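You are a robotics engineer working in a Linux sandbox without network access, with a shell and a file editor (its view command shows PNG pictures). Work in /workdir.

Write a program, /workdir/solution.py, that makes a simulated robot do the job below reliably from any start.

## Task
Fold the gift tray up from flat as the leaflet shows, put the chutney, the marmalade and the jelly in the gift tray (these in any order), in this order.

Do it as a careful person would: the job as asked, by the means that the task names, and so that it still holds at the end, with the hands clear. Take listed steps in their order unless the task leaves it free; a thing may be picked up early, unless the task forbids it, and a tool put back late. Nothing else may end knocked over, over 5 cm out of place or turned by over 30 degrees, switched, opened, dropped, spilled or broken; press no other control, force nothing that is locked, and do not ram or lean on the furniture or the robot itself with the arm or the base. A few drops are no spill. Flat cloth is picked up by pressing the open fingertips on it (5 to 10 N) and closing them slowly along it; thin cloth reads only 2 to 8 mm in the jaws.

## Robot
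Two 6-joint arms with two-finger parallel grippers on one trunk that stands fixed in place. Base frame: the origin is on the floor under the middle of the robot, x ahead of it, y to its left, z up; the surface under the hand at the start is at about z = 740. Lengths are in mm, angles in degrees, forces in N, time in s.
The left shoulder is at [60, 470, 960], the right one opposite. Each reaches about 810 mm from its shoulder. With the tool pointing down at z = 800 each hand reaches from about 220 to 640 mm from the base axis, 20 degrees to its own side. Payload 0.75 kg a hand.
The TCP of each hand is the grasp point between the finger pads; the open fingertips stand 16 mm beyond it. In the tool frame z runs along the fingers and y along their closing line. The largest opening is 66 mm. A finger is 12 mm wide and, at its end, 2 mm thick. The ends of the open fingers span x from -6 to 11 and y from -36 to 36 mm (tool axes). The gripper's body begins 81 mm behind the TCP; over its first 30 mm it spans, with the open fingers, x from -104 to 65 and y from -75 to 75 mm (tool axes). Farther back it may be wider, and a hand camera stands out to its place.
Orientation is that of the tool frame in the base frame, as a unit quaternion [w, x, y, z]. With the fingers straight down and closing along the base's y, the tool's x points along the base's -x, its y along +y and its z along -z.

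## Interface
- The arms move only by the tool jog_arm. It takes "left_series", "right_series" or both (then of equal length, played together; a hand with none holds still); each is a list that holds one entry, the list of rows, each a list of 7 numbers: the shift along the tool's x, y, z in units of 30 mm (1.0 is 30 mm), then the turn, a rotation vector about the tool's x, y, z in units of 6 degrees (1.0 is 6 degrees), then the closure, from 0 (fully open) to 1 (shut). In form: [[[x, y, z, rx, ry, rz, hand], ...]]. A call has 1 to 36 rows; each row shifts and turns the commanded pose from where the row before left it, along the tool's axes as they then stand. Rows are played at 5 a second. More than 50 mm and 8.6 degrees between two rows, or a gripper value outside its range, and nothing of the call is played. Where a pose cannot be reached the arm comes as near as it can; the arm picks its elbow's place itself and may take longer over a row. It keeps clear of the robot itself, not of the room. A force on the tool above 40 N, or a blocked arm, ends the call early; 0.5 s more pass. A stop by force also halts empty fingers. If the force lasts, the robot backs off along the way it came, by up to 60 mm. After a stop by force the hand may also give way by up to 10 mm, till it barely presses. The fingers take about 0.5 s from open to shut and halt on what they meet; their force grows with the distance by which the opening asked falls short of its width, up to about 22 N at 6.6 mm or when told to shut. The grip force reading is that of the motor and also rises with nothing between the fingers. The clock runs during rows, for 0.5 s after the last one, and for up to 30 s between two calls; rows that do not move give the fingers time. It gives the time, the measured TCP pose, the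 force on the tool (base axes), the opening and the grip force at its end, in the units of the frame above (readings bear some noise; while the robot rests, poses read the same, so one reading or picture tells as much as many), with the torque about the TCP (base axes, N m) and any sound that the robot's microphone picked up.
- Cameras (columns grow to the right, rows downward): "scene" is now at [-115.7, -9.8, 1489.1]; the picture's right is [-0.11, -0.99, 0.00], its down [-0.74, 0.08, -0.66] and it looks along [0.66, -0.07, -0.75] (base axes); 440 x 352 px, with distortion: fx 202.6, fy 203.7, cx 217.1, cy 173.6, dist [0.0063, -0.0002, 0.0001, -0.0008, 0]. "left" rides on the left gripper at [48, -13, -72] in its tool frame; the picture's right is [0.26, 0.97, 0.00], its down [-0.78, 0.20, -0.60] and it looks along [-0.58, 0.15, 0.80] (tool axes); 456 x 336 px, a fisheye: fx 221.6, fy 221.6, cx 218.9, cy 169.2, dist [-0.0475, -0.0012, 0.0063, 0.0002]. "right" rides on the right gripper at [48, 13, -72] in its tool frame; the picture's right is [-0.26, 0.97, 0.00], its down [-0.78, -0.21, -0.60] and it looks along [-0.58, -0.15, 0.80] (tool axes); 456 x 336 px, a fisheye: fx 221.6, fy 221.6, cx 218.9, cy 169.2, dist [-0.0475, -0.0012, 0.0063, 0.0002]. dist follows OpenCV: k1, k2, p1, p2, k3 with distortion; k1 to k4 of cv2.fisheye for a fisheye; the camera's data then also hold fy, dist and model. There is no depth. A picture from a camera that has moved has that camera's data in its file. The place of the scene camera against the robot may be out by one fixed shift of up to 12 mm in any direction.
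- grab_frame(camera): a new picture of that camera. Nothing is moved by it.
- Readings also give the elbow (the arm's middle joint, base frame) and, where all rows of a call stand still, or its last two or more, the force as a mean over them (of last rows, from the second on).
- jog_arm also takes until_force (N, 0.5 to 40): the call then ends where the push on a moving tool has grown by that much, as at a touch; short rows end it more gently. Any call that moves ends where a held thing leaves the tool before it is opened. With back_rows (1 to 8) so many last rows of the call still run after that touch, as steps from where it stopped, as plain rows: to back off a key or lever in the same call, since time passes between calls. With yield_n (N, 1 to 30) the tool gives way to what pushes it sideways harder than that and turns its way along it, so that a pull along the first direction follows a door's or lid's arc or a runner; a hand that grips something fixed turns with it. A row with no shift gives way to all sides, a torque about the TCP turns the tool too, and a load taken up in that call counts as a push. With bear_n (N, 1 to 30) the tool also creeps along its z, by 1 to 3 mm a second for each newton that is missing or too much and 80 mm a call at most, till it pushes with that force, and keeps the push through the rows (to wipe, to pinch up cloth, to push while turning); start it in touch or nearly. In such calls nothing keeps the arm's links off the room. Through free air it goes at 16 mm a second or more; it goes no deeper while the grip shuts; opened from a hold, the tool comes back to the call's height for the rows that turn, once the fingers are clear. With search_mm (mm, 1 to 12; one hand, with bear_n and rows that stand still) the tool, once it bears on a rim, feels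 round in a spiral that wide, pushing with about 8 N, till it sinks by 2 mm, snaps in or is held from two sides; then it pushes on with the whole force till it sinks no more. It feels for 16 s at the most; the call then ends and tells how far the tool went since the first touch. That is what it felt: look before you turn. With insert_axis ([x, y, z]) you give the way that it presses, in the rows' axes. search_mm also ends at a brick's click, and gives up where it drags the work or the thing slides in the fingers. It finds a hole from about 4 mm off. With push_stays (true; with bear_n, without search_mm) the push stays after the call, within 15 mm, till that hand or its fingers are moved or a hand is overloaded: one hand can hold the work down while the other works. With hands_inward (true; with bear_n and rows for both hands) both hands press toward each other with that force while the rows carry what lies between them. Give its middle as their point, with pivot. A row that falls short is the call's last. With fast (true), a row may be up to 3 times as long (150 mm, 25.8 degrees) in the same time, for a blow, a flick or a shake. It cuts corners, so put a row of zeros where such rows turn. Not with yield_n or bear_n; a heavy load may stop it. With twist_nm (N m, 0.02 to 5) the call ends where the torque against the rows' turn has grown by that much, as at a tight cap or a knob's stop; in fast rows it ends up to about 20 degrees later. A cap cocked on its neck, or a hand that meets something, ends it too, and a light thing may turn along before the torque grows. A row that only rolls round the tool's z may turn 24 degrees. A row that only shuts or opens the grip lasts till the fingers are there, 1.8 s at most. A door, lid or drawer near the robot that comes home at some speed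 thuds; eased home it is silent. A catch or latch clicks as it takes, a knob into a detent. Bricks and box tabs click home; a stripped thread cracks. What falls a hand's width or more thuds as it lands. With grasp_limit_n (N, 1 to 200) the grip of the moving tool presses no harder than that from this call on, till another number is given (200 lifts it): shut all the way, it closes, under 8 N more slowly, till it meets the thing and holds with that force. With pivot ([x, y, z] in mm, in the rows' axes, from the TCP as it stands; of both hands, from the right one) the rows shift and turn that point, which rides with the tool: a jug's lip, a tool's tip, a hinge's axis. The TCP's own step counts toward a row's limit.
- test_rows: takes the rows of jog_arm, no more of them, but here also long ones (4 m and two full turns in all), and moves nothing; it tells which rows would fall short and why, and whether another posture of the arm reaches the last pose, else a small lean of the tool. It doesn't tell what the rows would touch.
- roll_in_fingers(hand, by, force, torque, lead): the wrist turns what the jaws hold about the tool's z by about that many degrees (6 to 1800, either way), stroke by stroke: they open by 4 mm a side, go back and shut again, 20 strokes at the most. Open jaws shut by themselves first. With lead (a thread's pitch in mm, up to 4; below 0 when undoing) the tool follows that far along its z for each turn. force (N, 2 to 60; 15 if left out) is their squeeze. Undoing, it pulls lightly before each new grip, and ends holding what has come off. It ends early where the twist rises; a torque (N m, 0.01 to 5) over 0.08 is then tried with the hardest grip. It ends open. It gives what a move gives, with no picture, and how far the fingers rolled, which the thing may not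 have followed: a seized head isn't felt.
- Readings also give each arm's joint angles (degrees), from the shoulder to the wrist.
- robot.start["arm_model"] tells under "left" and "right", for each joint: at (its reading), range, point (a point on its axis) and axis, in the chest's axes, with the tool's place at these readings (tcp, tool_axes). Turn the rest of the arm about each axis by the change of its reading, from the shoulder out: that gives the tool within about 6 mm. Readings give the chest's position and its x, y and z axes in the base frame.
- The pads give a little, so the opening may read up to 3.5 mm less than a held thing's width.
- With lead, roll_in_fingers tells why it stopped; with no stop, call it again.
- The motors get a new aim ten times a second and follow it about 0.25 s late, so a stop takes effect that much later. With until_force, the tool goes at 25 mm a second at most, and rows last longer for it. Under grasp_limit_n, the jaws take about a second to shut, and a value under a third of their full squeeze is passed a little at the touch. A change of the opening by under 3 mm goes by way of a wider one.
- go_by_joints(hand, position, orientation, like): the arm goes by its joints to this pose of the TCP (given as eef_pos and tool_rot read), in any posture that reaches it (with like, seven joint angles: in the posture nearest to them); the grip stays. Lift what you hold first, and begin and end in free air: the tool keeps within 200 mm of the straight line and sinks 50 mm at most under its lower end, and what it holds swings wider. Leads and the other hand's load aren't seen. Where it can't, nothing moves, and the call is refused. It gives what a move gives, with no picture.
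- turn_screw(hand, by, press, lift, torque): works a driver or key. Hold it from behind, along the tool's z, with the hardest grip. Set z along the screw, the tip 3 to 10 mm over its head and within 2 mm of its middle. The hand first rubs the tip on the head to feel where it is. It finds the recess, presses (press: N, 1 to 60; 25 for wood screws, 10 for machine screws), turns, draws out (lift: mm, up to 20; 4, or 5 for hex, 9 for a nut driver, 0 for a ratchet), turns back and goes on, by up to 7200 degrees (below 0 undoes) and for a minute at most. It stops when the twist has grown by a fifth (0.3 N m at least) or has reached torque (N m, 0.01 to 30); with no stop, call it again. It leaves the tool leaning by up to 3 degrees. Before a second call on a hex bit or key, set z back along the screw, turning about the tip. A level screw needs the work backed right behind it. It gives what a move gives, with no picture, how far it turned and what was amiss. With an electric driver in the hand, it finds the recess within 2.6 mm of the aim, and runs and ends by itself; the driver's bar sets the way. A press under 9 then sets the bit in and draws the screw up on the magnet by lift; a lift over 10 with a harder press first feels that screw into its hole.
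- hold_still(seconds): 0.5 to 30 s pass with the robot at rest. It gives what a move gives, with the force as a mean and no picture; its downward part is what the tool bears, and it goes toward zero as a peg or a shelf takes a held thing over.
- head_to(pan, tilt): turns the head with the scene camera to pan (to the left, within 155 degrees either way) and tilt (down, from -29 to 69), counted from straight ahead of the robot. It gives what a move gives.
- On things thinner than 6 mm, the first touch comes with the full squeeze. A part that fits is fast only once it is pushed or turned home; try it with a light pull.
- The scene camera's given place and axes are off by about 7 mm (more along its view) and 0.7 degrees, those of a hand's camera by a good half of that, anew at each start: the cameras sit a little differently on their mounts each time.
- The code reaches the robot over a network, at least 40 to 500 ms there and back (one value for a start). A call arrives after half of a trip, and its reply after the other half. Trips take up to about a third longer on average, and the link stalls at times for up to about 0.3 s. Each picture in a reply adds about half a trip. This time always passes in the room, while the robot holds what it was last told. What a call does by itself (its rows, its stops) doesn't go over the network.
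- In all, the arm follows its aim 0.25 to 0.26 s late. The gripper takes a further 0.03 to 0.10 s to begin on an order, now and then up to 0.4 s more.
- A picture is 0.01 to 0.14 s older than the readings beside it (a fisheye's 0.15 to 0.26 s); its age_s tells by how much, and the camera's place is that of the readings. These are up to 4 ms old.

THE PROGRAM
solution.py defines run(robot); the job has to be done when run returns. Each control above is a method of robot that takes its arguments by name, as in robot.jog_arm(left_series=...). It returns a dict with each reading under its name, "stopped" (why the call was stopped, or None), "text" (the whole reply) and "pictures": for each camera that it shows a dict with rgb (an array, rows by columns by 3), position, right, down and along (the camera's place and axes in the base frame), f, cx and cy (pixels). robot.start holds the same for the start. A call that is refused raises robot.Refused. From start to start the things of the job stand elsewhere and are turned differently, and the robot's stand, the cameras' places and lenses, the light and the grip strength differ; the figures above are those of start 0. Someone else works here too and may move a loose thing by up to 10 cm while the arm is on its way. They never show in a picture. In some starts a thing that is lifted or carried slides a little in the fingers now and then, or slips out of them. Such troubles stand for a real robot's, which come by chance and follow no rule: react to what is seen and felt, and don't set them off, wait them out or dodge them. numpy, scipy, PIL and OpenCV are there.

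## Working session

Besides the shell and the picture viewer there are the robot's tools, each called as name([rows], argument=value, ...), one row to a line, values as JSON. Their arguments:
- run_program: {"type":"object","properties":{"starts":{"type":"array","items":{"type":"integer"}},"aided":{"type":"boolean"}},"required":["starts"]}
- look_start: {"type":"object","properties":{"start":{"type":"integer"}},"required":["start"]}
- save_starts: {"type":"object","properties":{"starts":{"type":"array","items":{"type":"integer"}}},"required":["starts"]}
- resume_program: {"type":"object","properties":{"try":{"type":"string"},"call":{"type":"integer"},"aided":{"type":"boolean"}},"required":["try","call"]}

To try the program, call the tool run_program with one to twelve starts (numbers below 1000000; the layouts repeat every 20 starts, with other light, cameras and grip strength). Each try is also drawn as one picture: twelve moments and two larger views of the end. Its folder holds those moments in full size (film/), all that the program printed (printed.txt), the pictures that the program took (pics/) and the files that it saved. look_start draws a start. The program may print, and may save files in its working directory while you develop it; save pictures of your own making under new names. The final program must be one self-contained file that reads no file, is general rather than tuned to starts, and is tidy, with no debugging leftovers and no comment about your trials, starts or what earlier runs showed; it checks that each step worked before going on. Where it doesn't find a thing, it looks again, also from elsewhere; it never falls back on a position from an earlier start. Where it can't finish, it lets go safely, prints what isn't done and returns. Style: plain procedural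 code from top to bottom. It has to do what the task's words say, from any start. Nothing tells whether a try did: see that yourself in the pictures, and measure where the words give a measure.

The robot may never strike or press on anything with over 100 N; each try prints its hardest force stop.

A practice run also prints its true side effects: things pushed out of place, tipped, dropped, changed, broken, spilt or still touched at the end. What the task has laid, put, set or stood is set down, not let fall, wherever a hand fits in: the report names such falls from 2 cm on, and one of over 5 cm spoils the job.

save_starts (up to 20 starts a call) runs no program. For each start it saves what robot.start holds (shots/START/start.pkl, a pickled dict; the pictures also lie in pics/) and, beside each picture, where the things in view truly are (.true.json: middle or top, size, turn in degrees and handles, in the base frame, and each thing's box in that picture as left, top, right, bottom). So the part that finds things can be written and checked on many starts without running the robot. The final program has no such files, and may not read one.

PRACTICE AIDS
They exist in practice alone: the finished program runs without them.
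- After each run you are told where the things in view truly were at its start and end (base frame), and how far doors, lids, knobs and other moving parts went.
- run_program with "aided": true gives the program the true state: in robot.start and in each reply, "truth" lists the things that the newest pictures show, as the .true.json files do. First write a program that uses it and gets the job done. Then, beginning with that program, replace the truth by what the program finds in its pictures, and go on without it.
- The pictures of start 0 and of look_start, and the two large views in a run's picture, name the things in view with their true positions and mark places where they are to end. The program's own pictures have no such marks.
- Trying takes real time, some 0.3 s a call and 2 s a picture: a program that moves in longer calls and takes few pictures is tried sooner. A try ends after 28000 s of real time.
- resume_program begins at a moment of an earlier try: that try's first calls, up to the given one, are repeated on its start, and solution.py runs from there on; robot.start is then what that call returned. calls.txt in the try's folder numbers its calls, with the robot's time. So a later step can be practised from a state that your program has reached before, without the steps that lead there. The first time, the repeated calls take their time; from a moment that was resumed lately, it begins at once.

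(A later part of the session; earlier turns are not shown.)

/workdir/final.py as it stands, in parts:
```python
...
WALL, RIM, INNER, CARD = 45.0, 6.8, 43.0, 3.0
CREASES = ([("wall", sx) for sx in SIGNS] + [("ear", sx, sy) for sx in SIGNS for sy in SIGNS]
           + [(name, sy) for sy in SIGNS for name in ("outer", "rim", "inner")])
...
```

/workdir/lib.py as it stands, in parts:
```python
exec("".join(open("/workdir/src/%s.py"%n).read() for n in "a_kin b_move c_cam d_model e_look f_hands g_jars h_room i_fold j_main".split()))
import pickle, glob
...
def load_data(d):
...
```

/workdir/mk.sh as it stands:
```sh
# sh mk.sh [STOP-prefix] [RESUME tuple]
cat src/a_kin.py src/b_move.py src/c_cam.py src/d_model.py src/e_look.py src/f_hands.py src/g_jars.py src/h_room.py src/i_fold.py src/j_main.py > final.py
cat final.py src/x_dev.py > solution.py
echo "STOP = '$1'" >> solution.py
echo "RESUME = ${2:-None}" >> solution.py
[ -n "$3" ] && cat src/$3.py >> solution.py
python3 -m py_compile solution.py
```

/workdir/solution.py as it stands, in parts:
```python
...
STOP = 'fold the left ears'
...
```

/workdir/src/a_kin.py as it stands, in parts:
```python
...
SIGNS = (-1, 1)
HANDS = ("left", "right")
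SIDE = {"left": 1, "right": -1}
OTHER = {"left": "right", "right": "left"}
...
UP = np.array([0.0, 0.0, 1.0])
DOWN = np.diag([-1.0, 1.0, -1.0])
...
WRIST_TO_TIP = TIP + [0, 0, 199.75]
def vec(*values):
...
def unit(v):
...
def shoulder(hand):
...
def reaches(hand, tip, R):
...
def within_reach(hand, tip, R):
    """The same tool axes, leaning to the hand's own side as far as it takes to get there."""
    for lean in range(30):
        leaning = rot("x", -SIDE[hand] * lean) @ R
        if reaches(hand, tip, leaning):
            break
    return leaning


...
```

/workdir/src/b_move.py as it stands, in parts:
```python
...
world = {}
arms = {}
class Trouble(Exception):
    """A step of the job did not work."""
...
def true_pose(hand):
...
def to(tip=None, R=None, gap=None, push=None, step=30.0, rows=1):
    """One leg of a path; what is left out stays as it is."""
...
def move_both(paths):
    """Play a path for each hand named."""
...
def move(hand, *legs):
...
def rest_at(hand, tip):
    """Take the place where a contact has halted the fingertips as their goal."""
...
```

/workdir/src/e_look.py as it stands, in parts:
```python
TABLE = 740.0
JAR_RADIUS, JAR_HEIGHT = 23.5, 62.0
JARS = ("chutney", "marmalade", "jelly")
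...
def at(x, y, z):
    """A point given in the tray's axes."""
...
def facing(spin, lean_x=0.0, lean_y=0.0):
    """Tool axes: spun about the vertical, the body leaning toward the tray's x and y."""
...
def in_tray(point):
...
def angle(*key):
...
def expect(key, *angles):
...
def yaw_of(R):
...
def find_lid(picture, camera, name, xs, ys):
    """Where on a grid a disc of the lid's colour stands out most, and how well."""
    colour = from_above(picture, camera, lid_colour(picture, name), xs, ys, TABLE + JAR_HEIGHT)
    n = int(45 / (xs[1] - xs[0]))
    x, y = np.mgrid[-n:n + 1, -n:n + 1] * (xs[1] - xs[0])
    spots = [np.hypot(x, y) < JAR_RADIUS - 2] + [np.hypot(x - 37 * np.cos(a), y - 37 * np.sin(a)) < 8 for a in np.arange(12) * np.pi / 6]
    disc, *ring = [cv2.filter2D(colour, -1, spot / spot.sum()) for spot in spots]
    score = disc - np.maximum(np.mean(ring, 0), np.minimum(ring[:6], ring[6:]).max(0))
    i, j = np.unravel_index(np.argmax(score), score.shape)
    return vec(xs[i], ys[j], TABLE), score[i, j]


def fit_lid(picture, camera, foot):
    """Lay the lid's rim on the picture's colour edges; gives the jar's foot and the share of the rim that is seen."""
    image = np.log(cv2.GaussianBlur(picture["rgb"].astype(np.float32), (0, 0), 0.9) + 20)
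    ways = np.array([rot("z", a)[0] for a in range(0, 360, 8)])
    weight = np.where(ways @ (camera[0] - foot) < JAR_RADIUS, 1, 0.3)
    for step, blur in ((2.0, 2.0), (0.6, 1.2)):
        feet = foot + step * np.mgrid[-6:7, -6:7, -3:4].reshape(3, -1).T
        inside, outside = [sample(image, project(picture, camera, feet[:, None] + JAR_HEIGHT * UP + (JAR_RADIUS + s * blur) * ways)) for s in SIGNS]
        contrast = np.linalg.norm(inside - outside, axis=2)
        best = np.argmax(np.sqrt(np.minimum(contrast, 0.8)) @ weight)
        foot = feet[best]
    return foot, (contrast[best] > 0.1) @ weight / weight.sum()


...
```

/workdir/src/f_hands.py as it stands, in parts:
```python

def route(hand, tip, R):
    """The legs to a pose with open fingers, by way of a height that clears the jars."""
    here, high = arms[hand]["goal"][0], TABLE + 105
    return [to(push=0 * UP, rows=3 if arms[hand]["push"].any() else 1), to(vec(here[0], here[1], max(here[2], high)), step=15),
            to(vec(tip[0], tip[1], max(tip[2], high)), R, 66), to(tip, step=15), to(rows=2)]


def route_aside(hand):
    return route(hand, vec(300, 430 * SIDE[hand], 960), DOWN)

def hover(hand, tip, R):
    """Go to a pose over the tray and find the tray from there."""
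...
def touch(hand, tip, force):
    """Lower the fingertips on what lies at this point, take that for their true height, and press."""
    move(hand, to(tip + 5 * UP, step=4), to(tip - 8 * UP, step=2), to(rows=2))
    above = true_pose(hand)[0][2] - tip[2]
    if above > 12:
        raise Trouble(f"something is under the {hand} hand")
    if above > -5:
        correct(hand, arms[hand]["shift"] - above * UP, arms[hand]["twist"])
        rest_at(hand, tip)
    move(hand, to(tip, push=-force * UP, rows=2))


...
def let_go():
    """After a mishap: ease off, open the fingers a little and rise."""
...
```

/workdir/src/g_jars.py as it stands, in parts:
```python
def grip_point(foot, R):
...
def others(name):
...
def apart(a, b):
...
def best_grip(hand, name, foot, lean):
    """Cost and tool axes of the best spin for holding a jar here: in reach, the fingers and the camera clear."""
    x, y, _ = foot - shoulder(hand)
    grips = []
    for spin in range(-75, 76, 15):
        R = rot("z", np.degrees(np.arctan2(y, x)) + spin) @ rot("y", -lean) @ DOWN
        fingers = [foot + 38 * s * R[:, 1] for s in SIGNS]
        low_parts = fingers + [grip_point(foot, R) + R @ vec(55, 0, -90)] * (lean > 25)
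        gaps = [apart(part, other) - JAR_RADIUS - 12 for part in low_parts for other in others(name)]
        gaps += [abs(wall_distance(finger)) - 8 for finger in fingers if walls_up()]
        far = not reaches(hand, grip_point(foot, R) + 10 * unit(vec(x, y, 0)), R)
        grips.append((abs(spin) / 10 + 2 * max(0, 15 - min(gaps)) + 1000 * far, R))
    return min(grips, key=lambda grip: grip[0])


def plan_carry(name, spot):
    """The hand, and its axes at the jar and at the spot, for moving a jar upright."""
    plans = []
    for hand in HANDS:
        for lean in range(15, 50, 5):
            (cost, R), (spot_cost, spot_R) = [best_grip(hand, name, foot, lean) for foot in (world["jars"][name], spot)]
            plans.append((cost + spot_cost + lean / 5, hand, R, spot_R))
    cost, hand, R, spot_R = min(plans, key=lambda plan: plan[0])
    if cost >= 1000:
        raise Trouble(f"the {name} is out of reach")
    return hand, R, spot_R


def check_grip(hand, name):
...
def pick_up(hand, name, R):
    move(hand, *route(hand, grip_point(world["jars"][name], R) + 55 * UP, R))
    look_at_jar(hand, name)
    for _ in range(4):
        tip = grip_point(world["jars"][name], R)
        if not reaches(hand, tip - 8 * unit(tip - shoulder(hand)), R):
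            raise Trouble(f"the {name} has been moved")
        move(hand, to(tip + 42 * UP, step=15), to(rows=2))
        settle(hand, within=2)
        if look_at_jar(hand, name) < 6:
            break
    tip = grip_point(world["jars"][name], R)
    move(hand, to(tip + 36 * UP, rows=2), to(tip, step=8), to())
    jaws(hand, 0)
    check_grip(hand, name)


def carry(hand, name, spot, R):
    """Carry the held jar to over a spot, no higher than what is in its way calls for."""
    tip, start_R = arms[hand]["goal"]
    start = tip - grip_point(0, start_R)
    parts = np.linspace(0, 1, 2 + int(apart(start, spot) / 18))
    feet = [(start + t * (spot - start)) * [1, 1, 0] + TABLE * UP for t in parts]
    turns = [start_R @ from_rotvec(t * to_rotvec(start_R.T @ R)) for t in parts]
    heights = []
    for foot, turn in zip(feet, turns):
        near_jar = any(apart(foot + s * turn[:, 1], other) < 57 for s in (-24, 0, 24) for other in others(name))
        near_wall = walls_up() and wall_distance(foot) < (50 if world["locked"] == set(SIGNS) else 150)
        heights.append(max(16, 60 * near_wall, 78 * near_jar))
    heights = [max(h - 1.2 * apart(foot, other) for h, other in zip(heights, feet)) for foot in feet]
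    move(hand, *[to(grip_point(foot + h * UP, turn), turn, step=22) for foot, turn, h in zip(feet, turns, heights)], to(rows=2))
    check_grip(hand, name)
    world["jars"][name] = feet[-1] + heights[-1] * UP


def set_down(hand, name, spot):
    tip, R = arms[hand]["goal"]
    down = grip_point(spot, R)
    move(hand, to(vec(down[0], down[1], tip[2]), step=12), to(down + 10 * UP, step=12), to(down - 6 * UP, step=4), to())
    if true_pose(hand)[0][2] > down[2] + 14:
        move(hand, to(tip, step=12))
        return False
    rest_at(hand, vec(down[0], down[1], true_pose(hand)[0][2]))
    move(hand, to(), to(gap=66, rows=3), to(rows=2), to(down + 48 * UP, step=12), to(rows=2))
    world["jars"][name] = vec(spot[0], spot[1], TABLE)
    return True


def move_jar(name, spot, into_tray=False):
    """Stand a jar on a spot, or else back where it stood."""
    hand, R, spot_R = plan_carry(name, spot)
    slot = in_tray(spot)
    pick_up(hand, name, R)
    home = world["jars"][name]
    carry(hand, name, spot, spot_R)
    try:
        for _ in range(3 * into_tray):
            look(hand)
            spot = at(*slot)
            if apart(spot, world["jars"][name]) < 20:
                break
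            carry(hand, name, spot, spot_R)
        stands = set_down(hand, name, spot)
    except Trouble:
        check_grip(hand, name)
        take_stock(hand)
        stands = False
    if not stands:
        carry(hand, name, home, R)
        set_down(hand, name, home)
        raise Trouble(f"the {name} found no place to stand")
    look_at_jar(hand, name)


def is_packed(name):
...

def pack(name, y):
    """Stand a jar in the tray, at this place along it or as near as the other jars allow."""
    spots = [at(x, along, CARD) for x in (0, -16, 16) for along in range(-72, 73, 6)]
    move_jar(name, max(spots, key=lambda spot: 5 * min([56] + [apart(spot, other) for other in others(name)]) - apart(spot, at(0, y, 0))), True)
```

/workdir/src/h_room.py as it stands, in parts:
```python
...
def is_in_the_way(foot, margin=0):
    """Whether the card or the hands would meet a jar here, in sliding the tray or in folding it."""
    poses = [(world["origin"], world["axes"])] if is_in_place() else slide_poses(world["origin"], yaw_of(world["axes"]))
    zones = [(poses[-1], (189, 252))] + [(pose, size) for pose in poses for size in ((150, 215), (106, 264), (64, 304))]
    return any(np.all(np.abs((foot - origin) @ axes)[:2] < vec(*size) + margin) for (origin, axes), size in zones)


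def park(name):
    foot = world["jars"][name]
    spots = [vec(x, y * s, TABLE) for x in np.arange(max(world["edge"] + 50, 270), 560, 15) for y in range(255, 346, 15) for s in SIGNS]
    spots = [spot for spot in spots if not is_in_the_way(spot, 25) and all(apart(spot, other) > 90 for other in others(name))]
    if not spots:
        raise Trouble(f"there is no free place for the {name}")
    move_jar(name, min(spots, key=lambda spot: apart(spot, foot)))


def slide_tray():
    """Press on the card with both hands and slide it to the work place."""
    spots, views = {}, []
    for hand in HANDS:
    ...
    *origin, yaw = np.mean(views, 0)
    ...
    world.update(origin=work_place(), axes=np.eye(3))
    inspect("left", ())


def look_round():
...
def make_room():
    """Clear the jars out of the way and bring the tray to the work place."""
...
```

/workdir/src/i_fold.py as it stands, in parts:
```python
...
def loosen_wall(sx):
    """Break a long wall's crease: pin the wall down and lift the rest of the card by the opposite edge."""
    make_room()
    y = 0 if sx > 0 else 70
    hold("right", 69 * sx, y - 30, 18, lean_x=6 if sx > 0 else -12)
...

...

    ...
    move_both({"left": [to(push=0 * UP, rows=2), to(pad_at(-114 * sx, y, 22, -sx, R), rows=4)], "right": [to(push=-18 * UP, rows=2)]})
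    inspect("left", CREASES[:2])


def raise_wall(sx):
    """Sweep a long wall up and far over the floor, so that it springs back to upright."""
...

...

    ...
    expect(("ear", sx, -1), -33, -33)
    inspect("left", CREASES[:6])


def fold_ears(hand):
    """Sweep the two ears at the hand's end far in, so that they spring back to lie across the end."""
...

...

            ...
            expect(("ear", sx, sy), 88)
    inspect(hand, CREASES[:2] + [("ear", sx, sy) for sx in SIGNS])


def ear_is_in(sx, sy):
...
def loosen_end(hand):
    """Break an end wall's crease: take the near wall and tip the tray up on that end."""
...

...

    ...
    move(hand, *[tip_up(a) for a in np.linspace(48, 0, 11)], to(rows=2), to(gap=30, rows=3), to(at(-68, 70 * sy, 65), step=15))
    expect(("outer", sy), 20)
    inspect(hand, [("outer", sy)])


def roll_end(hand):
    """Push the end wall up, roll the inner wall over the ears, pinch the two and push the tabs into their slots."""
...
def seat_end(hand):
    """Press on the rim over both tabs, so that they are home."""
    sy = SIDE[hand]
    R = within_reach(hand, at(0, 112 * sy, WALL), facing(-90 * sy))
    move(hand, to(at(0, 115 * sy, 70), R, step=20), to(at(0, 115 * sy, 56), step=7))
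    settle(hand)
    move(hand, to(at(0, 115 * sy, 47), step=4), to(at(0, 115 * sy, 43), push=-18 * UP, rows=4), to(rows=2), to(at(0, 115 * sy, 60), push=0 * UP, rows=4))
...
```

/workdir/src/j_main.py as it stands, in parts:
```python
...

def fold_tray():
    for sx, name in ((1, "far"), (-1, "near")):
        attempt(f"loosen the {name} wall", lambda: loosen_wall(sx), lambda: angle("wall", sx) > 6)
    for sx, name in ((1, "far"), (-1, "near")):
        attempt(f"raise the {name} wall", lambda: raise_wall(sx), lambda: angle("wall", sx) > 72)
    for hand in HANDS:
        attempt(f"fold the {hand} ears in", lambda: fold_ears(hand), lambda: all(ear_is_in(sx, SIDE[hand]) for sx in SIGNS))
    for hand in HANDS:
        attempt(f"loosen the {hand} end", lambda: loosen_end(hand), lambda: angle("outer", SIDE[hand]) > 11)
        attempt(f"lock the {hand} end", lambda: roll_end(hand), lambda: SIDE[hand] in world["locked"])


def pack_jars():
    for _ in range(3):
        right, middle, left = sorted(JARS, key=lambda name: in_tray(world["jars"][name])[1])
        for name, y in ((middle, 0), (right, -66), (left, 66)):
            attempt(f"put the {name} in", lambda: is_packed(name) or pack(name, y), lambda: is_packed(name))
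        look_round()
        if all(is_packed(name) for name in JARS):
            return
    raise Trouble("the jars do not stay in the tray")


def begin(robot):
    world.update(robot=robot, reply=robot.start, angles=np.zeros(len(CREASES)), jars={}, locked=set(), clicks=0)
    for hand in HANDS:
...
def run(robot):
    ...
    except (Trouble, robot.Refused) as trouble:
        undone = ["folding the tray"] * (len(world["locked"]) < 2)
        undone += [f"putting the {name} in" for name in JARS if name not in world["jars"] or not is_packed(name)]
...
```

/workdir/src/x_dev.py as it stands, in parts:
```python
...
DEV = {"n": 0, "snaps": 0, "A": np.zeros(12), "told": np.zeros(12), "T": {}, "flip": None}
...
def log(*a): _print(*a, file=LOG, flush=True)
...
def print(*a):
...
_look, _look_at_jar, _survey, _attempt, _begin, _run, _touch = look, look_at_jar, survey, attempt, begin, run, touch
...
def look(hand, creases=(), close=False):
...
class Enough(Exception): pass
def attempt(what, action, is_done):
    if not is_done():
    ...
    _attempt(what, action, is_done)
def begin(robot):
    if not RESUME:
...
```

View /workdir/v/a.png

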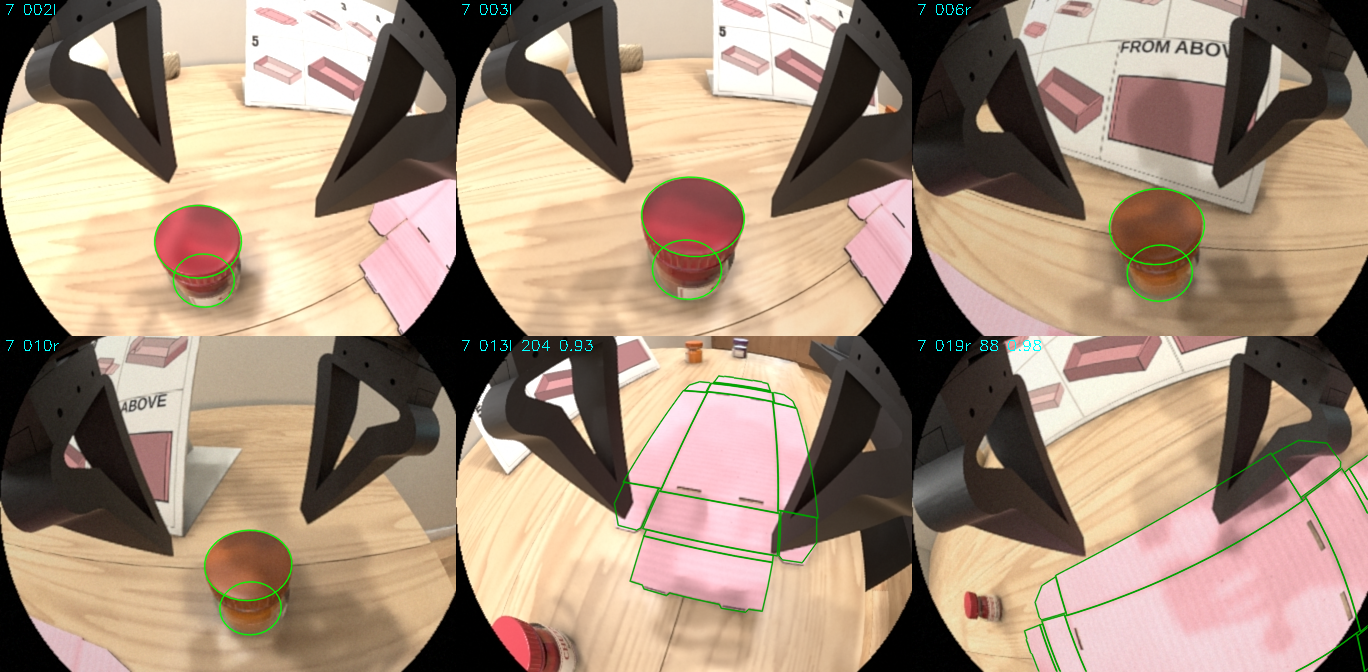

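```bash
cd /workdir; cat > ed.py <<'EOF'
def sub(f,old,new):
    p='/workdir/src/%s.py'%f; s=open(p).read(); assert s.count(old)>=1,(f,old); open(p,'w').write(s.replace(old,new))
def redef(f,name,new):
    import re
    p='/workdir/src/%s.py'%f; s=open(p).read(); i=s.index('\ndef %s('%name)+1
    m=re.search(r'\n\n\n(?=\S)',s[i:]); j=i+m.start()+1 if m else len(s)
    s=s[:i]+new.strip('\n')+'\n'+s[j:] if new else s[:i-2]+s[j:]
    open(p,'w').write(s)
EOF
python3 - <<'EOF'
from ed import *
sub('e_look','JAR_RADIUS, JAR_HEIGHT = 23.5, 62.0','JAR_RADIUS, LID_RADIUS, JAR_HEIGHT = 23.5, 22.3, 62.0')
sub('e_look','(JAR_RADIUS + s * blur) * ways','(LID_RADIUS + s * blur) * ways')
sub('e_look','np.hypot(x, y) < JAR_RADIUS - 2','np.hypot(x, y) < LID_RADIUS')
redef('f_hands','route','''
def route(hand, tip, R):
    """The legs to a pose with open fingers, by way of a height that clears the jars and the wrist's mid-range."""
    here, here_R = arms[hand]["goal"]
    start, end = [vec(point[0], point[1], max(point[2], TABLE + 105)) for point in (here, tip)]
    halfway = [to((start + end) / 2, DOWN, 66)] if abs(yaw_of(R @ DOWN) - yaw_of(here_R @ DOWN)) > 120 else []
    return [to(push=0 * UP, rows=3 if arms[hand]["push"].any() else 1), to(start, step=15),
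            *halfway, to(end, R, 66), to(tip, step=15), to(rows=2)]
''')
sub('f_hands','to(tip + 5 * UP, step=4), to(tip - 8 * UP, step=2), to(rows=2)','to(tip + 3 * UP, step=4), to(tip - 2 * UP, push=-6 * UP, rows=4), to()')
redef('f_hands','inspect','''
def inspect(hand, creases=()):
    """Let the tray go, and measure creases from over the hand's end of it."""
    sy = SIDE[hand]
    move_both({hand: route(hand, at(0, 190 * sy, 85), facing(-90 * sy)), OTHER[hand]: route_aside(OTHER[hand])})
    look(hand, creases)
''')
sub('g_jars','max(16, 60 * near_wall, 78 * near_jar)','max(26, 68 * near_wall, 85 * near_jar)')
redef('g_jars','set_down','''
def set_down(hand, name, spot):
    """Lower the held jar till it is felt to stand, and let it go; tells whether the spot was free."""
    tip, R = arms[hand]["goal"]
    down = grip_point(spot, R)
    move(hand, to(vec(down[0], down[1], tip[2]), step=12), to(down + 24 * UP, step=8))
    if true_pose(hand)[0][2] > down[2] + 36:
        move(hand, to(tip, step=12))
        return False
    for height in range(16, -17, -8):
        before = true_pose(hand)[0][2]
        move(hand, to(down + height * UP, step=4))
        check_grip(hand, name)
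        if before - true_pose(hand)[0][2] < 4.5:
            break
    rest_at(hand, vec(down[0], down[1], true_pose(hand)[0][2]))
    move(hand, to(), to(gap=66, rows=3), to(rows=2), to(down + 48 * UP, step=12), to(rows=2))
    world["jars"][name] = vec(spot[0], spot[1], TABLE)
    return True
''')
sub('g_jars','far = not reaches(hand, grip_point(foot, R) + 10 * unit(vec(x, y, 0)), R)','far = not reaches(hand, grip_point(foot, R), R)')
redef('g_jars','plan_carry','''
def plan_carry(name, spot):
    """The hand, and its axes at the jar and at the spot, for moving a jar upright; None if out of reach."""
    plans = []
    for hand in HANDS:
        for lean in range(15, 50, 5):
            (cost, R), (spot_cost, spot_R) = [best_grip(hand, name, foot, lean) for foot in (world["jars"][name], spot)]
            plans.append((cost + spot_cost + lean / 5, hand, R, spot_R))
    cost, *plan = min(plans, key=lambda plan: plan[0])
    return plan if cost < 1000 else None
''')
sub('g_jars','''        far = not reaches(hand, grip_point(foot, R), R)
        grips.append((abs(spin) / 10 + 2 * max(0, 15 - min(gaps)) + 1000 * far, R))''','''        spare = spare_reach(hand, grip_point(foot, R), R)
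        grips.append((abs(spin) / 10 + 2 * max(0, 15 - min(gaps)) + max(0, 35 - spare) / 5 + 1000 * (spare < 10), R))''')
sub('g_jars','if not reaches(hand, tip - 8 * unit(tip - shoulder(hand)), R):','if spare_reach(hand, tip, R) < 3:')
sub('g_jars','''    hand, R, spot_R = plan_carry(name, spot)
    slot''','''    plan = plan_carry(name, spot)
    if not plan:
        raise Trouble(f"the {name} is out of reach")
    hand, R, spot_R = plan
    slot''')
redef('a_kin','reaches','''
def spare_reach(hand, tip, R):
    return 572 - np.linalg.norm(tip - R @ WRIST_TO_TIP - shoulder(hand))
''')
sub('a_kin','if reaches(hand, tip, leaning):','if spare_reach(hand, tip, leaning) > 14:')
sub('h_room','zones = [(poses[-1], (189, 252))] + [(pose, size) for pose in poses for size in ((150, 215), (106, 264), (64, 304))]','zones = [(poses[-1], (189, 252)), (poses[-1], (64, 304))] + [(pose, size) for pose in poses for size in ((150, 215), (106, 264))]')
redef('h_room','park','''
def park(name):
    """Stand a jar on the nearest free spot beside the work place."""
    feet = world["jars"]
    ys = [-345, 345] + [foot[1] for foot in feet.values()]
    spots = [vec(x, y, TABLE) for x in np.arange(max(world["edge"] + 50, 280), 570, 15) for y in np.arange(min(ys), max(ys) + 1, 15) if abs(y) > 240]
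    for spot in sorted(spots, key=lambda spot: apart(spot, feet[name])):
        if all(apart(spot, other) > 90 for other in others(name)) and not is_in_the_way(spot, 25) and plan_carry(name, spot):
            return move_jar(name, spot)
    raise Trouble(f"there is no free place for the {name}")
''')
sub('h_room','inspect("left", ())','inspect("left")')
sub('i_fold','    inspect("left", CREASES[:2])\n','    expect(("wall", sx), 9)\n')
sub('i_fold','    inspect("left", CREASES[:6])\n','')
sub('i_fold','    inspect(hand, CREASES[:2] + [("ear", sx, sy) for sx in SIGNS])\n','')
sub('i_fold','''    expect(("outer", sy), 20)
    inspect(hand, [("outer", sy)])
''','''    expect(("outer", sy), 20)
''')
sub('i_fold','''    inspect(hand, [("outer", sy)])
    if angle("outer", sy) > 78:
        seat_end(hand)
''','')
sub('i_fold','''    inspect(hand, [("outer", sy)])
    if angle("outer", sy) > 78:
        world["locked"].add(sy)
''','''    world["seated"].add(sy)
''')
sub('i_fold','''    move(hand, to(at(0, 115 * sy, 70), R, step=20), to(at(0, 115 * sy, 56), step=7))
''','''    hover(hand, at(0, 115 * sy, 75), R)
    move(hand, to(at(0, 115 * sy, 56), step=7))
''')
sub('i_fold','''    R = within_reach(hand, at(0, 112 * sy, WALL)''','''    make_room()
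    R = within_reach(hand, at(0, 112 * sy, WALL)''')
s=open('src/i_fold.py').read().replace('    make_room()\n',''); open('src/i_fold.py','w').write(s)
sub('g_jars','world["locked"] == set(SIGNS)','len(world["seated"]) == 2')
sub('j_main','locked=set()','seated=set()')
sub('j_main','world["locked"]) < 2','world["seated"]) < 2')
redef('j_main','attempt','''
def attempt(what, step):
    """Try a step till it tells that it is done, looking round before each try."""
    for tries in range(5):
        try:
            look_round()
            if step(tries):
                return
            print(f"{what}: not done yet")
        except (Trouble, world["robot"].Refused) as trouble:
            print(f"{what}: {trouble}")
            let_go()
    raise Trouble(f"could not {what}")


def fold(what, action, hand, creases, is_done):
    """One step of the folding, checked by measuring these creases with this hand's camera."""
    def step(tries):
        make_room()
        if tries:
            inspect(hand, creases)
        if not is_done():
            action()
            inspect(hand, creases)
        return is_done()

    if not is_done():
        attempt(what, step)
''')
redef('j_main','fold_tray','''
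def fold_tray():
    walls, ears = CREASES[:2], CREASES[2:6]
    for sx, name in ((1, "far"), (-1, "near")):
        fold(f"loosen the {name} wall", lambda: loosen_wall(sx), "left", walls, lambda: angle("wall", sx) > 6)
    for sx, name in ((1, "far"), (-1, "near")):
        fold(f"raise the {name} wall", lambda: raise_wall(sx), "left", walls + ears, lambda: angle("wall", sx) > 72)
    for hand, sy in SIDE.items():
        fold(f"fold the {hand} ears in", lambda: fold_ears(hand), hand, walls + [ear for ear in ears if ear[2] == sy],
             lambda: all(ear_is_in(sx, sy) for sx in SIGNS))
    for hand, sy in SIDE.items():
        fold(f"loosen the {hand} end", lambda: loosen_end(hand), hand, [("outer", sy)], lambda: angle("outer", sy) > 11)
        fold(f"roll the {hand} end in", lambda: roll_end(hand), hand, [("outer", sy)], lambda: angle("outer", sy) > 78)
        fold(f"seat the {hand} end", lambda: seat_end(hand), hand, [("outer", sy)], lambda: sy in world["seated"] and angle("outer", sy) > 78)
''')
redef('j_main','pack_jars','''
def pack_jars():
    for _ in range(3):
        right, middle, left = sorted(JARS, key=lambda name: in_tray(world["jars"][name])[1])
        for name, y in ((middle, 0), (right, -66), (left, 66)):
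            if not is_packed(name):
                attempt(f"put the {name} in", lambda tries: pack(name, y))
        look_round()
        if all(is_packed(name) for name in JARS):
            return
    raise Trouble("the jars do not stay in the tray")
''')
redef('g_jars','pack','''
def pack(name, y):
    """Stand a jar in the tray, at this place along it or as near as the other jars allow."""
    def merit(spot):
        return 5 * min([56] + [apart(spot, other) for other in others(name)]) - apart(spot, at(0, y, 0))

    if not is_packed(name):
        move_jar(name, max((at(across, along, CARD) for across in (0, -16, 16) for along in range(-72, 73, 6)), key=merit), into_tray=True)
    return is_packed(name)
''')
s=open('src/x_dev.py').read()
i=s.index('def attempt('); j=s.index('def begin(')
s=s[:i]+'''def attempt(what, step):
    if STOP and what.startswith(STOP): 
        pickle.dump(({k: v for k, v in world.items() if k != "robot"}, arms, DEV), open("stage%d.pkl" % DEV["n"], "wb")); log("== stop call", DEV["n"]); raise Enough()
    pickle.dump(({k: v for k, v in world.items() if k != "robot"}, arms, DEV), open("stage%d.pkl" % DEV["n"], "wb"))
    log("==", what, "call", DEV["n"], "t=%d" % world["reply"]["clock"])
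    _attempt(what, step)
'''+s[j:]
open('src/x_dev.py','w').write(s)
EOF
sh mk.sh ""
```

```text
(no output)
```

run_program(starts=[7,0,2], aided=true)

```text
start 7: the program ran to its end; ended at 988 s after 436 calls; force stops 5, the hardest at 45 N; side effects: none; picture: runs/031_start7/film.png
truly, at the start (base frame, mm): gift tray middle [373.0, -82.0, 741.0], turned -87.0 degrees; chutney middle [445.0, 258.0, 771.0], turned -23.0 degrees; gift tray inside top [377.0, -82.0, 743.0], turned -87.0 degrees; marmalade middle [546.0, -201.0, 771.0], turned 76.0 degrees; jelly middle [421.0, -435.0, 771.0], turned 110.0 degrees; gift tray right inner wall middle [384.0, -276.0, 741.0], turned to -0.0 degrees (shut 90.0, open 0.0); gift tray right wall top middle [383.0, -251.0, 741.0], turned to -0.0 degrees (shut 90.0, open 0.0); gift tray right back ear middle [461.0, -220.0, 741.0], turned to -0.0 degrees (shut 90.0, open 0.0); gift tray right outer wall middle [381.0, -225.0, 741.0], turned to 0.0 degrees (shut 90.0, open 0.0); gift tray left wall top middle [362.0, 87.0, 741.0], turned to -0.0 degrees (shut 90.0, open 0.0); gift tray left inner wall middle [361.0, 113.0, 741.0], turned to -0.0 degrees (shut 90.0, open 0.0); gift tray left outer wall middle [364.0, 61.0, 741.0], turned to 0.0 degrees (shut 90.0, open 0.0); gift tray left front ear middle [284.0, 56.0, 741.0], turned to -0.0 degrees (shut 90.0, open 0.0); gift tray right front ear middle [301.0, -229.0, 741.0], turned to 0.0 degrees (shut 90.0, open 0.0); gift tray left back ear middle [444.0, 66.0, 741.0], turned to 0.0 degrees (shut 90.0, open 0.0); gift tray front wall middle [291.0, -87.0, 741.0], turned to -0.0 degrees (shut 90.0, open 0.0)
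truly, at the end (base frame, mm): gift tray middle [389.0, -13.0, 741.0], turned -85.0 degrees; chutney middle [489.0, 303.0, 771.0], turned -12.0 degrees; gift tray inside top [393.0, -13.0, 743.0], turned -85.0 degrees; marmalade middle [566.0, -279.0, 771.0], turned 70.0 degrees; jelly middle [421.0, -435.0, 771.0], turned 110.0 degrees; gift tray back wall middle [453.0, -8.0, 764.0], turned to 77.6 degrees (shut 90.0, open 0.0); gift tray front wall middle [326.0, -19.0, 764.0], turned to 77.5 degrees (shut 90.0, open 0.0); gift tray left wall top middle [377.0, 134.0, 779.0], turned to 80.5 degrees (shut 90.0, open 0.0); gift tray left inner wall middle [378.0, 120.0, 800.0], turned to -8.5 degrees (shut 90.0, open 0.0); gift tray right back ear middle [438.0, -129.0, 768.0], turned to 86.3 degrees (shut 90.0, open 0.0); gift tray right front ear middle [361.0, -136.0, 768.0], turned to 83.9 degrees (shut 90.0, open 0.0); gift tray left outer wall middle [378.0, 122.0, 759.0], turned to 49.9 degrees (shut 90.0, open 0.0); gift tray left back ear middle [418.0, 109.0, 768.0], turned to 86.6 degrees (shut 90.0, open 0.0); gift tray left front ear middle [341.0, 101.0, 768.0], turned to 89.1 degrees (shut 90.0, open 0.0); gift tray right outer wall middle [402.0, -156.0, 742.0], turned to 0.6 degrees (shut 90.0, open 0.0); gift tray right wall top middle [404.0, -182.0, 742.0], turned to 0.6 degrees (shut 90.0, open 0.0)
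truly, parts that move: gift tray right inner wall turns from 90 (shut) to 0 (open) degrees: -0 at the start, -0 to 1.4 on the way, 0.8 at the end; gift tray right wall top turns from 90 (shut) to 0 (open) degrees: -0 at the start, -0.1 to 1.3 on the way, 0.6 at the end; gift tray right back ear turns from 90 (shut) to 0 (open) degrees: -0 at the start, -39.1 to 168.2 on the way, 86.3 at the end; gift tray right outer wall turns from 90 (shut) to 0 (open) degrees: 0 at the start, 0 to 10.3 on the way, 0.6 at the end; gift tray left wall top turns from 90 (shut) to 0 (open) degrees: -0 at the start, -0.2 to 143.7 on the way, 80.5 at the end; gift tray left inner wall turns from 90 (shut) to 0 (open) degrees: -0 at the start, -58.1 to 121.8 on the way, -8.5 at the end; gift tray left outer wall turns from 90 (shut) to 0 (open) degrees: 0 at the start, -0.1 to 93.7 on the way, 49.9 at the end; gift tray left front ear turns from 90 (shut) to 0 (open) degrees: -0 at the start, -41.9 to 171.9 on the way, 89.1 at the end
loosen the far wall: not done yet
raise the far wall: stopped in row 17 (right hand): the force on the tool passed its limit at 40 N (the readin
raise the far wall: stopped in row 11 (right hand): the force on the tool passed its limit at 40 N (the readin
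roll the left end in: not done yet
roll the left end in: something is under the right hand
roll the left end in: stopped in row 4 (left hand): the force on the tool passed its limit at 42 N (the readin
roll the left end in: stopped in row 3 (left hand): the force on the tool passed its limit at 40 N (the readin
roll the left end in: stopped in row 8 (left hand): the force on the tool passed its limit at 45 N (the readin
Stopped: could not roll the left end in. Not done: folding the tray, putting the chutney in, putting the marma

start 0: the program ran to its end; ended at 717 s after 311 calls; force stops 1, the hardest at 43 N; side effects: none; picture: runs/031_start0/film.png
truly, at the start (base frame, mm): gift tray middle [491.0, -93.0, 741.0], turned 85.0 degrees; chutney middle [350.0, 295.0, 771.0], turned 95.0 degrees; gift tray inside top [487.0, -92.0, 743.0], turned 85.0 degrees; marmalade middle [350.0, -329.0, 771.0], turned 153.0 degrees; jelly middle [350.0, -497.0, 771.0], turned 42.0 degrees; gift tray right back ear middle [422.0, 56.0, 741.0], turned to -0.0 degrees (shut 90.0, open 0.0); gift tray back wall middle [409.0, -86.0, 741.0], turned to -0.0 degrees (shut 90.0, open 0.0); gift tray right outer wall middle [502.0, 51.0, 741.0], turned to 0.0 degrees (shut 90.0, open 0.0); gift tray right wall top middle [504.0, 76.0, 741.0], turned to -0.0 degrees (shut 90.0, open 0.0); gift tray right inner wall middle [506.0, 102.0, 741.0], turned to -0.0 degrees (shut 90.0, open 0.0); gift tray left back ear middle [400.0, -229.0, 741.0], turned to 0.0 degrees (shut 90.0, open 0.0); gift tray left inner wall middle [476.0, -287.0, 741.0], turned to -0.0 degrees (shut 90.0, open 0.0); gift tray left wall top middle [478.0, -261.0, 741.0], turned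 to -0.0 degrees (shut 90.0, open 0.0); gift tray right front ear middle [582.0, 44.0, 741.0], turned to 0.0 degrees (shut 90.0, open 0.0); gift tray left outer wall middle [480.0, -236.0, 741.0], turned to 0.0 degrees (shut 90.0, open 0.0); gift tray front wall middle [572.0, -99.0, 741.0], turned to -0.0 degrees (shut 90.0, open 0.0)
truly, at the end (base frame, mm): gift tray middle [405.0, 5.0, 741.0], turned 92.0 degrees; chutney middle [493.0, 308.0, 771.0], turned 105.0 degrees; gift tray inside top [401.0, 5.0, 743.0], turned 92.0 degrees; marmalade middle [331.0, -357.0, 771.0], turned 156.0 degrees; jelly middle [350.0, -497.0, 771.0], turned 42.0 degrees; gift tray right inner wall middle [400.0, 142.0, 798.0], turned to 63.4 degrees (shut 90.0, open 0.0); gift tray right wall top middle [400.0, 156.0, 779.0], turned to 22.5 degrees (shut 90.0, open 0.0); gift tray right outer wall middle [400.0, 141.0, 759.0], turned to 49.6 degrees (shut 90.0, open 0.0); gift tray front wall middle [470.0, 8.0, 764.0], turned to 76.1 degrees (shut 90.0, open 0.0); gift tray back wall middle [343.0, 3.0, 764.0], turned to 81.4 degrees (shut 90.0, open 0.0); gift tray right back ear middle [364.0, 123.0, 766.0], turned to 86.9 degrees (shut 90.0, open 0.0); gift tray right front ear middle [440.0, 126.0, 768.0], turned to 86.3 degrees (shut 90.0, open 0.0); gift tray left front ear middle [449.0, -113.0, 768.0], turned to 85.5 degrees (shut 90.0, open 0.0); gift tray left back ear middle [373.0, -115.0, 766.0], turned to 85.4 degrees (shut 90.0, open 0.0); gift tray left outer wall middle [410.0, -138.0, 742.0], turned to 0.7 degrees (shut 90.0, open 0.0); gift tray left wall top middle [411.0, -164.0, 742.0], turned to 0.5 degrees (shut 90.0, open 0.0)
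truly, parts that move: gift tray right back ear turns from 90 (shut) to 0 (open) degrees: -0 at the start, -55.4 to 168.4 on the way, 86.9 at the end; gift tray back wall turns from 90 (shut) to 0 (open) degrees: -0 at the start, -0 to 155 on the way, 81.4 at the end; gift tray right outer wall turns from 90 (shut) to 0 (open) degrees: 0 at the start, 0 to 95.1 on the way, 49.6 at the end; gift tray right wall top turns from 90 (shut) to 0 (open) degrees: -0 at the start, -0.1 to 49.6 on the way, 22.5 at the end; gift tray right inner wall turns from 90 (shut) to 0 (open) degrees: -0 at the start, -0 to 110.8 on the way, 63.4 at the end; gift tray left back ear turns from 90 (shut) to 0 (open) degrees: 0 at the start, -55.4 to 165 on the way, 85.4 at the end; gift tray left inner wall turns from 90 (shut) to 0 (open) degrees: -0 at the start, -0 to 0.1 on the way, 0.1 at the end; gift tray left wall top turns from 90 (shut) to 0 (open) degrees: -0 at the start, -0 to 0.6 on the way, 0.5 at the end
loosen the left end: not done yet
roll the left end in: stopped in row 5 (left hand): the force on the tool passed its limit at 43 N (the readin
roll the left end in: the left camera doesn't make out the tray
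roll the left end in: the left camera doesn't make out the tray
roll the left end in: the left camera doesn't make out the tray
roll the left end in: the left camera doesn't make out the tray
Stopped: could not roll the left end in. Not done: folding the tray, putting the chutney in, putting the marma

start 2: the program ran to its end; ended at 193 s after 137 calls; force stops 5, the hardest at 48 N; side effects: none; picture: runs/031_start2/film.png
truly, at the start (base frame, mm): gift tray middle [406.0, 103.0, 741.0], turned -109.0 degrees; chutney middle [321.0, 324.0, 771.0], turned -19.0 degrees; gift tray inside top [410.0, 102.0, 743.0], turned -109.0 degrees; marmalade middle [570.0, 15.0, 771.0], turned 26.0 degrees; jelly middle [348.0, -236.0, 771.0], turned -138.0 degrees; gift tray left front ear middle [377.0, 264.0, 741.0], turned to -0.0 degrees (shut 90.0, open 0.0); gift tray left outer wall middle [453.0, 239.0, 741.0], turned to 0.0 degrees (shut 90.0, open 0.0); gift tray left wall top middle [461.0, 263.0, 741.0], turned to -0.0 degrees (shut 90.0, open 0.0); gift tray left inner wall middle [470.0, 287.0, 741.0], turned to -0.0 degrees (shut 90.0, open 0.0); gift tray front wall middle [329.0, 130.0, 741.0], turned to -0.0 degrees (shut 90.0, open 0.0); gift tray left back ear middle [529.0, 212.0, 741.0], turned to 0.0 degrees (shut 90.0, open 0.0); gift tray back wall middle [483.0, 76.0, 741.0], turned to -0.0 degrees (shut 90.0, open 0.0); gift tray right inner wall middle [342.0, -81.0, 741.0], turned to -0.0 degrees (shut 90.0, open 0.0); gift tray right wall top middle [351.0, -57.0, 741.0], turned to -0.0 degrees (shut 90.0, open 0.0); gift tray right front ear middle [283.0, -6.0, 741.0], turned to 0.0 degrees (shut 90.0, open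 0.0); gift tray right outer wall middle [359.0, -33.0, 741.0], turned to 0.0 degrees (shut 90.0, open 0.0)
truly, at the end (base frame, mm): gift tray middle [406.0, 103.0, 741.0], turned -109.0 degrees; chutney middle [335.0, 348.0, 771.0], turned -17.0 degrees; gift tray inside top [410.0, 102.0, 743.0], turned -109.0 degrees; marmalade middle [570.0, 15.0, 771.0], turned 26.0 degrees; jelly middle [348.0, -236.0, 771.0], turned -138.0 degrees; gift tray left front ear middle [377.0, 264.0, 741.0], turned to -0.0 degrees (shut 90.0, open 0.0); gift tray left inner wall middle [470.0, 287.0, 741.0], turned to -0.0 degrees (shut 90.0, open 0.0); gift tray left wall top middle [461.0, 263.0, 741.0], turned to -0.0 degrees (shut 90.0, open 0.0); gift tray left outer wall middle [453.0, 239.0, 741.0], turned to 0.0 degrees (shut 90.0, open 0.0); gift tray front wall middle [329.0, 130.0, 741.0], turned to -0.0 degrees (shut 90.0, open 0.0); gift tray left back ear middle [529.0, 212.0, 741.0], turned to 0.0 degrees (shut 90.0, open 0.0); gift tray back wall middle [483.0, 76.0, 741.0], turned to -0.0 degrees (shut 90.0, open 0.0); gift tray right front ear middle [283.0, -6.0, 741.0], turned to 0.0 degrees (shut 90.0, open 0.0); gift tray right outer wall middle [359.0, -33.0, 741.0], turned to 0.0 degrees (shut 90.0, open 0.0); gift tray right wall top middle [351.0, -57.0, 741.0], turned to -0.0 degrees (shut 90.0, open 0.0); gift tray right inner wall middle [342.0, -81.0, 741.0], turned to -0.0 degrees (shut 90.0, open 0.0)
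truly, parts that move: gift tray left front ear turns from 90 (shut) to 0 (open) degrees: -0 at the start, -0 to -0 on the way, -0 at the end; gift tray left outer wall turns from 90 (shut) to 0 (open) degrees: 0 at the start, 0 to 0 on the way, 0 at the end; gift tray left wall top turns from 90 (shut) to 0 (open) degrees: -0 at the start, -0 to -0 on the way, -0 at the end; gift tray left inner wall turns from 90 (shut) to 0 (open) degrees: -0 at the start, -0 to -0 on the way, -0 at the end; gift tray front wall turns from 90 (shut) to 0 (open) degrees: -0 at the start, -0 to -0 on the way, -0 at the end; gift tray left back ear turns from 90 (shut) to 0 (open) degrees: 0 at the start, 0 to 0 on the way, 0 at the end; gift tray back wall turns from 90 (shut) to 0 (open) degrees: -0 at the start, -0 to -0 on the way, -0 at the end; gift tray right inner wall turns from 90 (shut) to 0 (open) degrees: -0 at the start, -0 to -0 on the way, -0 at the end
loosen the far wall: the chutney found no place to stand
loosen the far wall: the chutney found no place to stand
loosen the far wall: the chutney found no place to stand
loosen the far wall: the chutney found no place to stand
loosen the far wall: the chutney found no place to stand
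Stopped: could not loosen the far wall. Not done: folding the tray, putting the chutney in, putting the marmal
```

```bash
cd /workdir; sed -n 1,40p runs/031_start2/log.txt | cut -c1-250; python3 -c "
from lib import *
D=load_data('runs/031_start2')
print([r['text'] for r,a in D if r['stopped']][0])"
```

```text
#1 take_stock:6 | @[406 103 -19] chu[321 324 771 0] mar[570 15 771 0] jel[348 -236 771 0] 
#2 take_stock:6 | 
== loosen the far wall call 2 t=2
#3 look_round:1 | 
  survey 1 err[ 4 -2 -1] edge 232 [10 -1] [ 5 -5] [-5  0] 
#5 pick_up:1 l[-149 179 88] e[0 -1 -2] w66 | 
  jar 2 l chutney moved 8.1 err [3. 2.] dz5.2
#7 pick_up:7 l[-157 180 75] e[0 -1 -1] w66 | 
  jar 3 l chutney moved 2.4 err [1. 0.] dz4.4
#9 pick_up:12 l[-159 178 34] e[-1 0 -1] w66 | 
#10 pick_up:13 l[-158 178 33] e[-1 0 -1] w42 | chu[323 328 771 0] 
#11 carry:13 l[-202 182 61] e[0 -1 0] w42 | chu[283 346 798 0] 
#12 set_down:4 l[-205 182 57] e[-2 -1 -2] w42 | chu[281 347 794 1] 
#13 set_down:10 l[-205 183 49] e[-2 -1 -2] w42 | chu[281 347 786 1] 
#14 set_down:10 l[-204 182 41] e[-2 -1 -1] w42 | chu[282 348 779 0] 
#15 set_down:10 l[-203 183 34] e[-1 -1 -1] w42 | chu[282 348 771 0] 
#16 set_down:10 l[-203 182 34] e[-1 -1 7] w42 | !! ['stopped in row 2 (left hand): the force on the tool passed its limit at 47 N (the readings are from after the ']
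#17 take_stock:6 l[-203 182 34] e[0 0 0] w42 | 
#18 carry:13 l[-158 179 59] e[-1 1 -2] w42 | chu[323 328 796 1] 
#19 set_down:4 l[-158 180 57] e[-1 1 -2] w42 | 
#20 set_down:10 l[-160 180 48] e[-2 2 -3] w42 | chu[322 330 785 2] 
#21 set_down:10 l[-159 180 41] e[-1 2 -1] w42 | chu[323 329 779 2] 
#22 set_down:10 l[-159 180 34] e[-2 1 0] w42 | chu[323 330 771 1] 
#23 set_down:10 l[-156 179 33] e[1 1 7] w42 | 
#24 set_down:15 l[-156 179 84] e[2 0 1] w66 | 
PRINT loosen the far wall: the chutney found no place to stand
#25 take_stock:6 l[-155 178 84] e[1 -1 1] w66 | 
#26 let_go:4 l[-155 179 84] e[1 0 1] w66 | 
#27 let_go:6 l[-155 178 107] e[1 0 2] w66 | 
#28 take_stock:6 r[83 -535 222] e[0 0 0] w66 | 
#29 let_go:4 r[83 -535 222] e[0 0 0] w66 | 
#30 look_round:1 l[-218 271 224] e[0 1 4] w66 r[83 -536 219] e[1 0 -1] w66 | 
  survey 4 err[ 4 -2 -1] edge 232 [12  0] [ 5 -5] [-5  0] 
#32 pick_up:1 l[-145 187 88] e[0 -1 -1] w66 | 
  jar 5 l chutney moved 10.3 err [2. 1.] dz4.2
#34 pick_up:7 l[-156 186 76] e[-1 0 0] w66 | 
  jar 6 l chutney moved 2.6 err [ 2. -1.] dz6.0
#36 pick_up:12 l[-155 183 34] e[-1 0 -1] w66 | 
#37 pick_up:13 l[-156 182 34] e[-2 -1 -1] w42 | chu[326 331 771 0] 
#38 carry:13 l[-202 182 61] e[0 -2 0] w42 | chu[282 346 799 1] 
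clock: 24.2
left_eef_pos: [283.7, 342.8, 786.0]
left_tool_rot: [0.129, 0.255, 0.958, -0.036]
left_force: [-1.3, 0.0, 0.6]
left_ft_torque: [-0.03, -0.15, 0.05]
left_width: 42.1
left_finger_force: 32.8
left_joint angles: [29.5, 4.9, 0.0, 151.7, 1.7, 8.0, -2.0]
left_elbow: [134.1, 427.9, 1253.9]
right_eef_pos: [304.5, -429.6, 977.7]
right_tool_rot: [0.006, 0.0, 1.0, 0.003]
right_force: [0.9, 0.8, 0.8]
right_ft_torque: [-0.08, 0.1, 0.0]
right_width: 65.9
right_finger_force: 0.2
right_joint angles: [9.2, -19.2, 0.0, 125.7, 0.2, 72.7, 9.1]
right_elbow: [18.0, -477.2, 1263.1]
left joints allow a turn about the tool's z of: [180.0, -180.0]
chest position: [-0.0, -0.3, 959.9]
chest axes: [[1.0, 0.0, 0.0001], [0.0, 1.0, 0.0001], [-0.0001, -0.0001, 1.0]]
head pan, tilt: [7.2, 44.1]
stops so far: 1, the hardest at 47 N
stopped in row 2 (left hand): the force on the tool passed its limit at 47 N (the readings are from after the stop); the commanded pose is now the measured one
```

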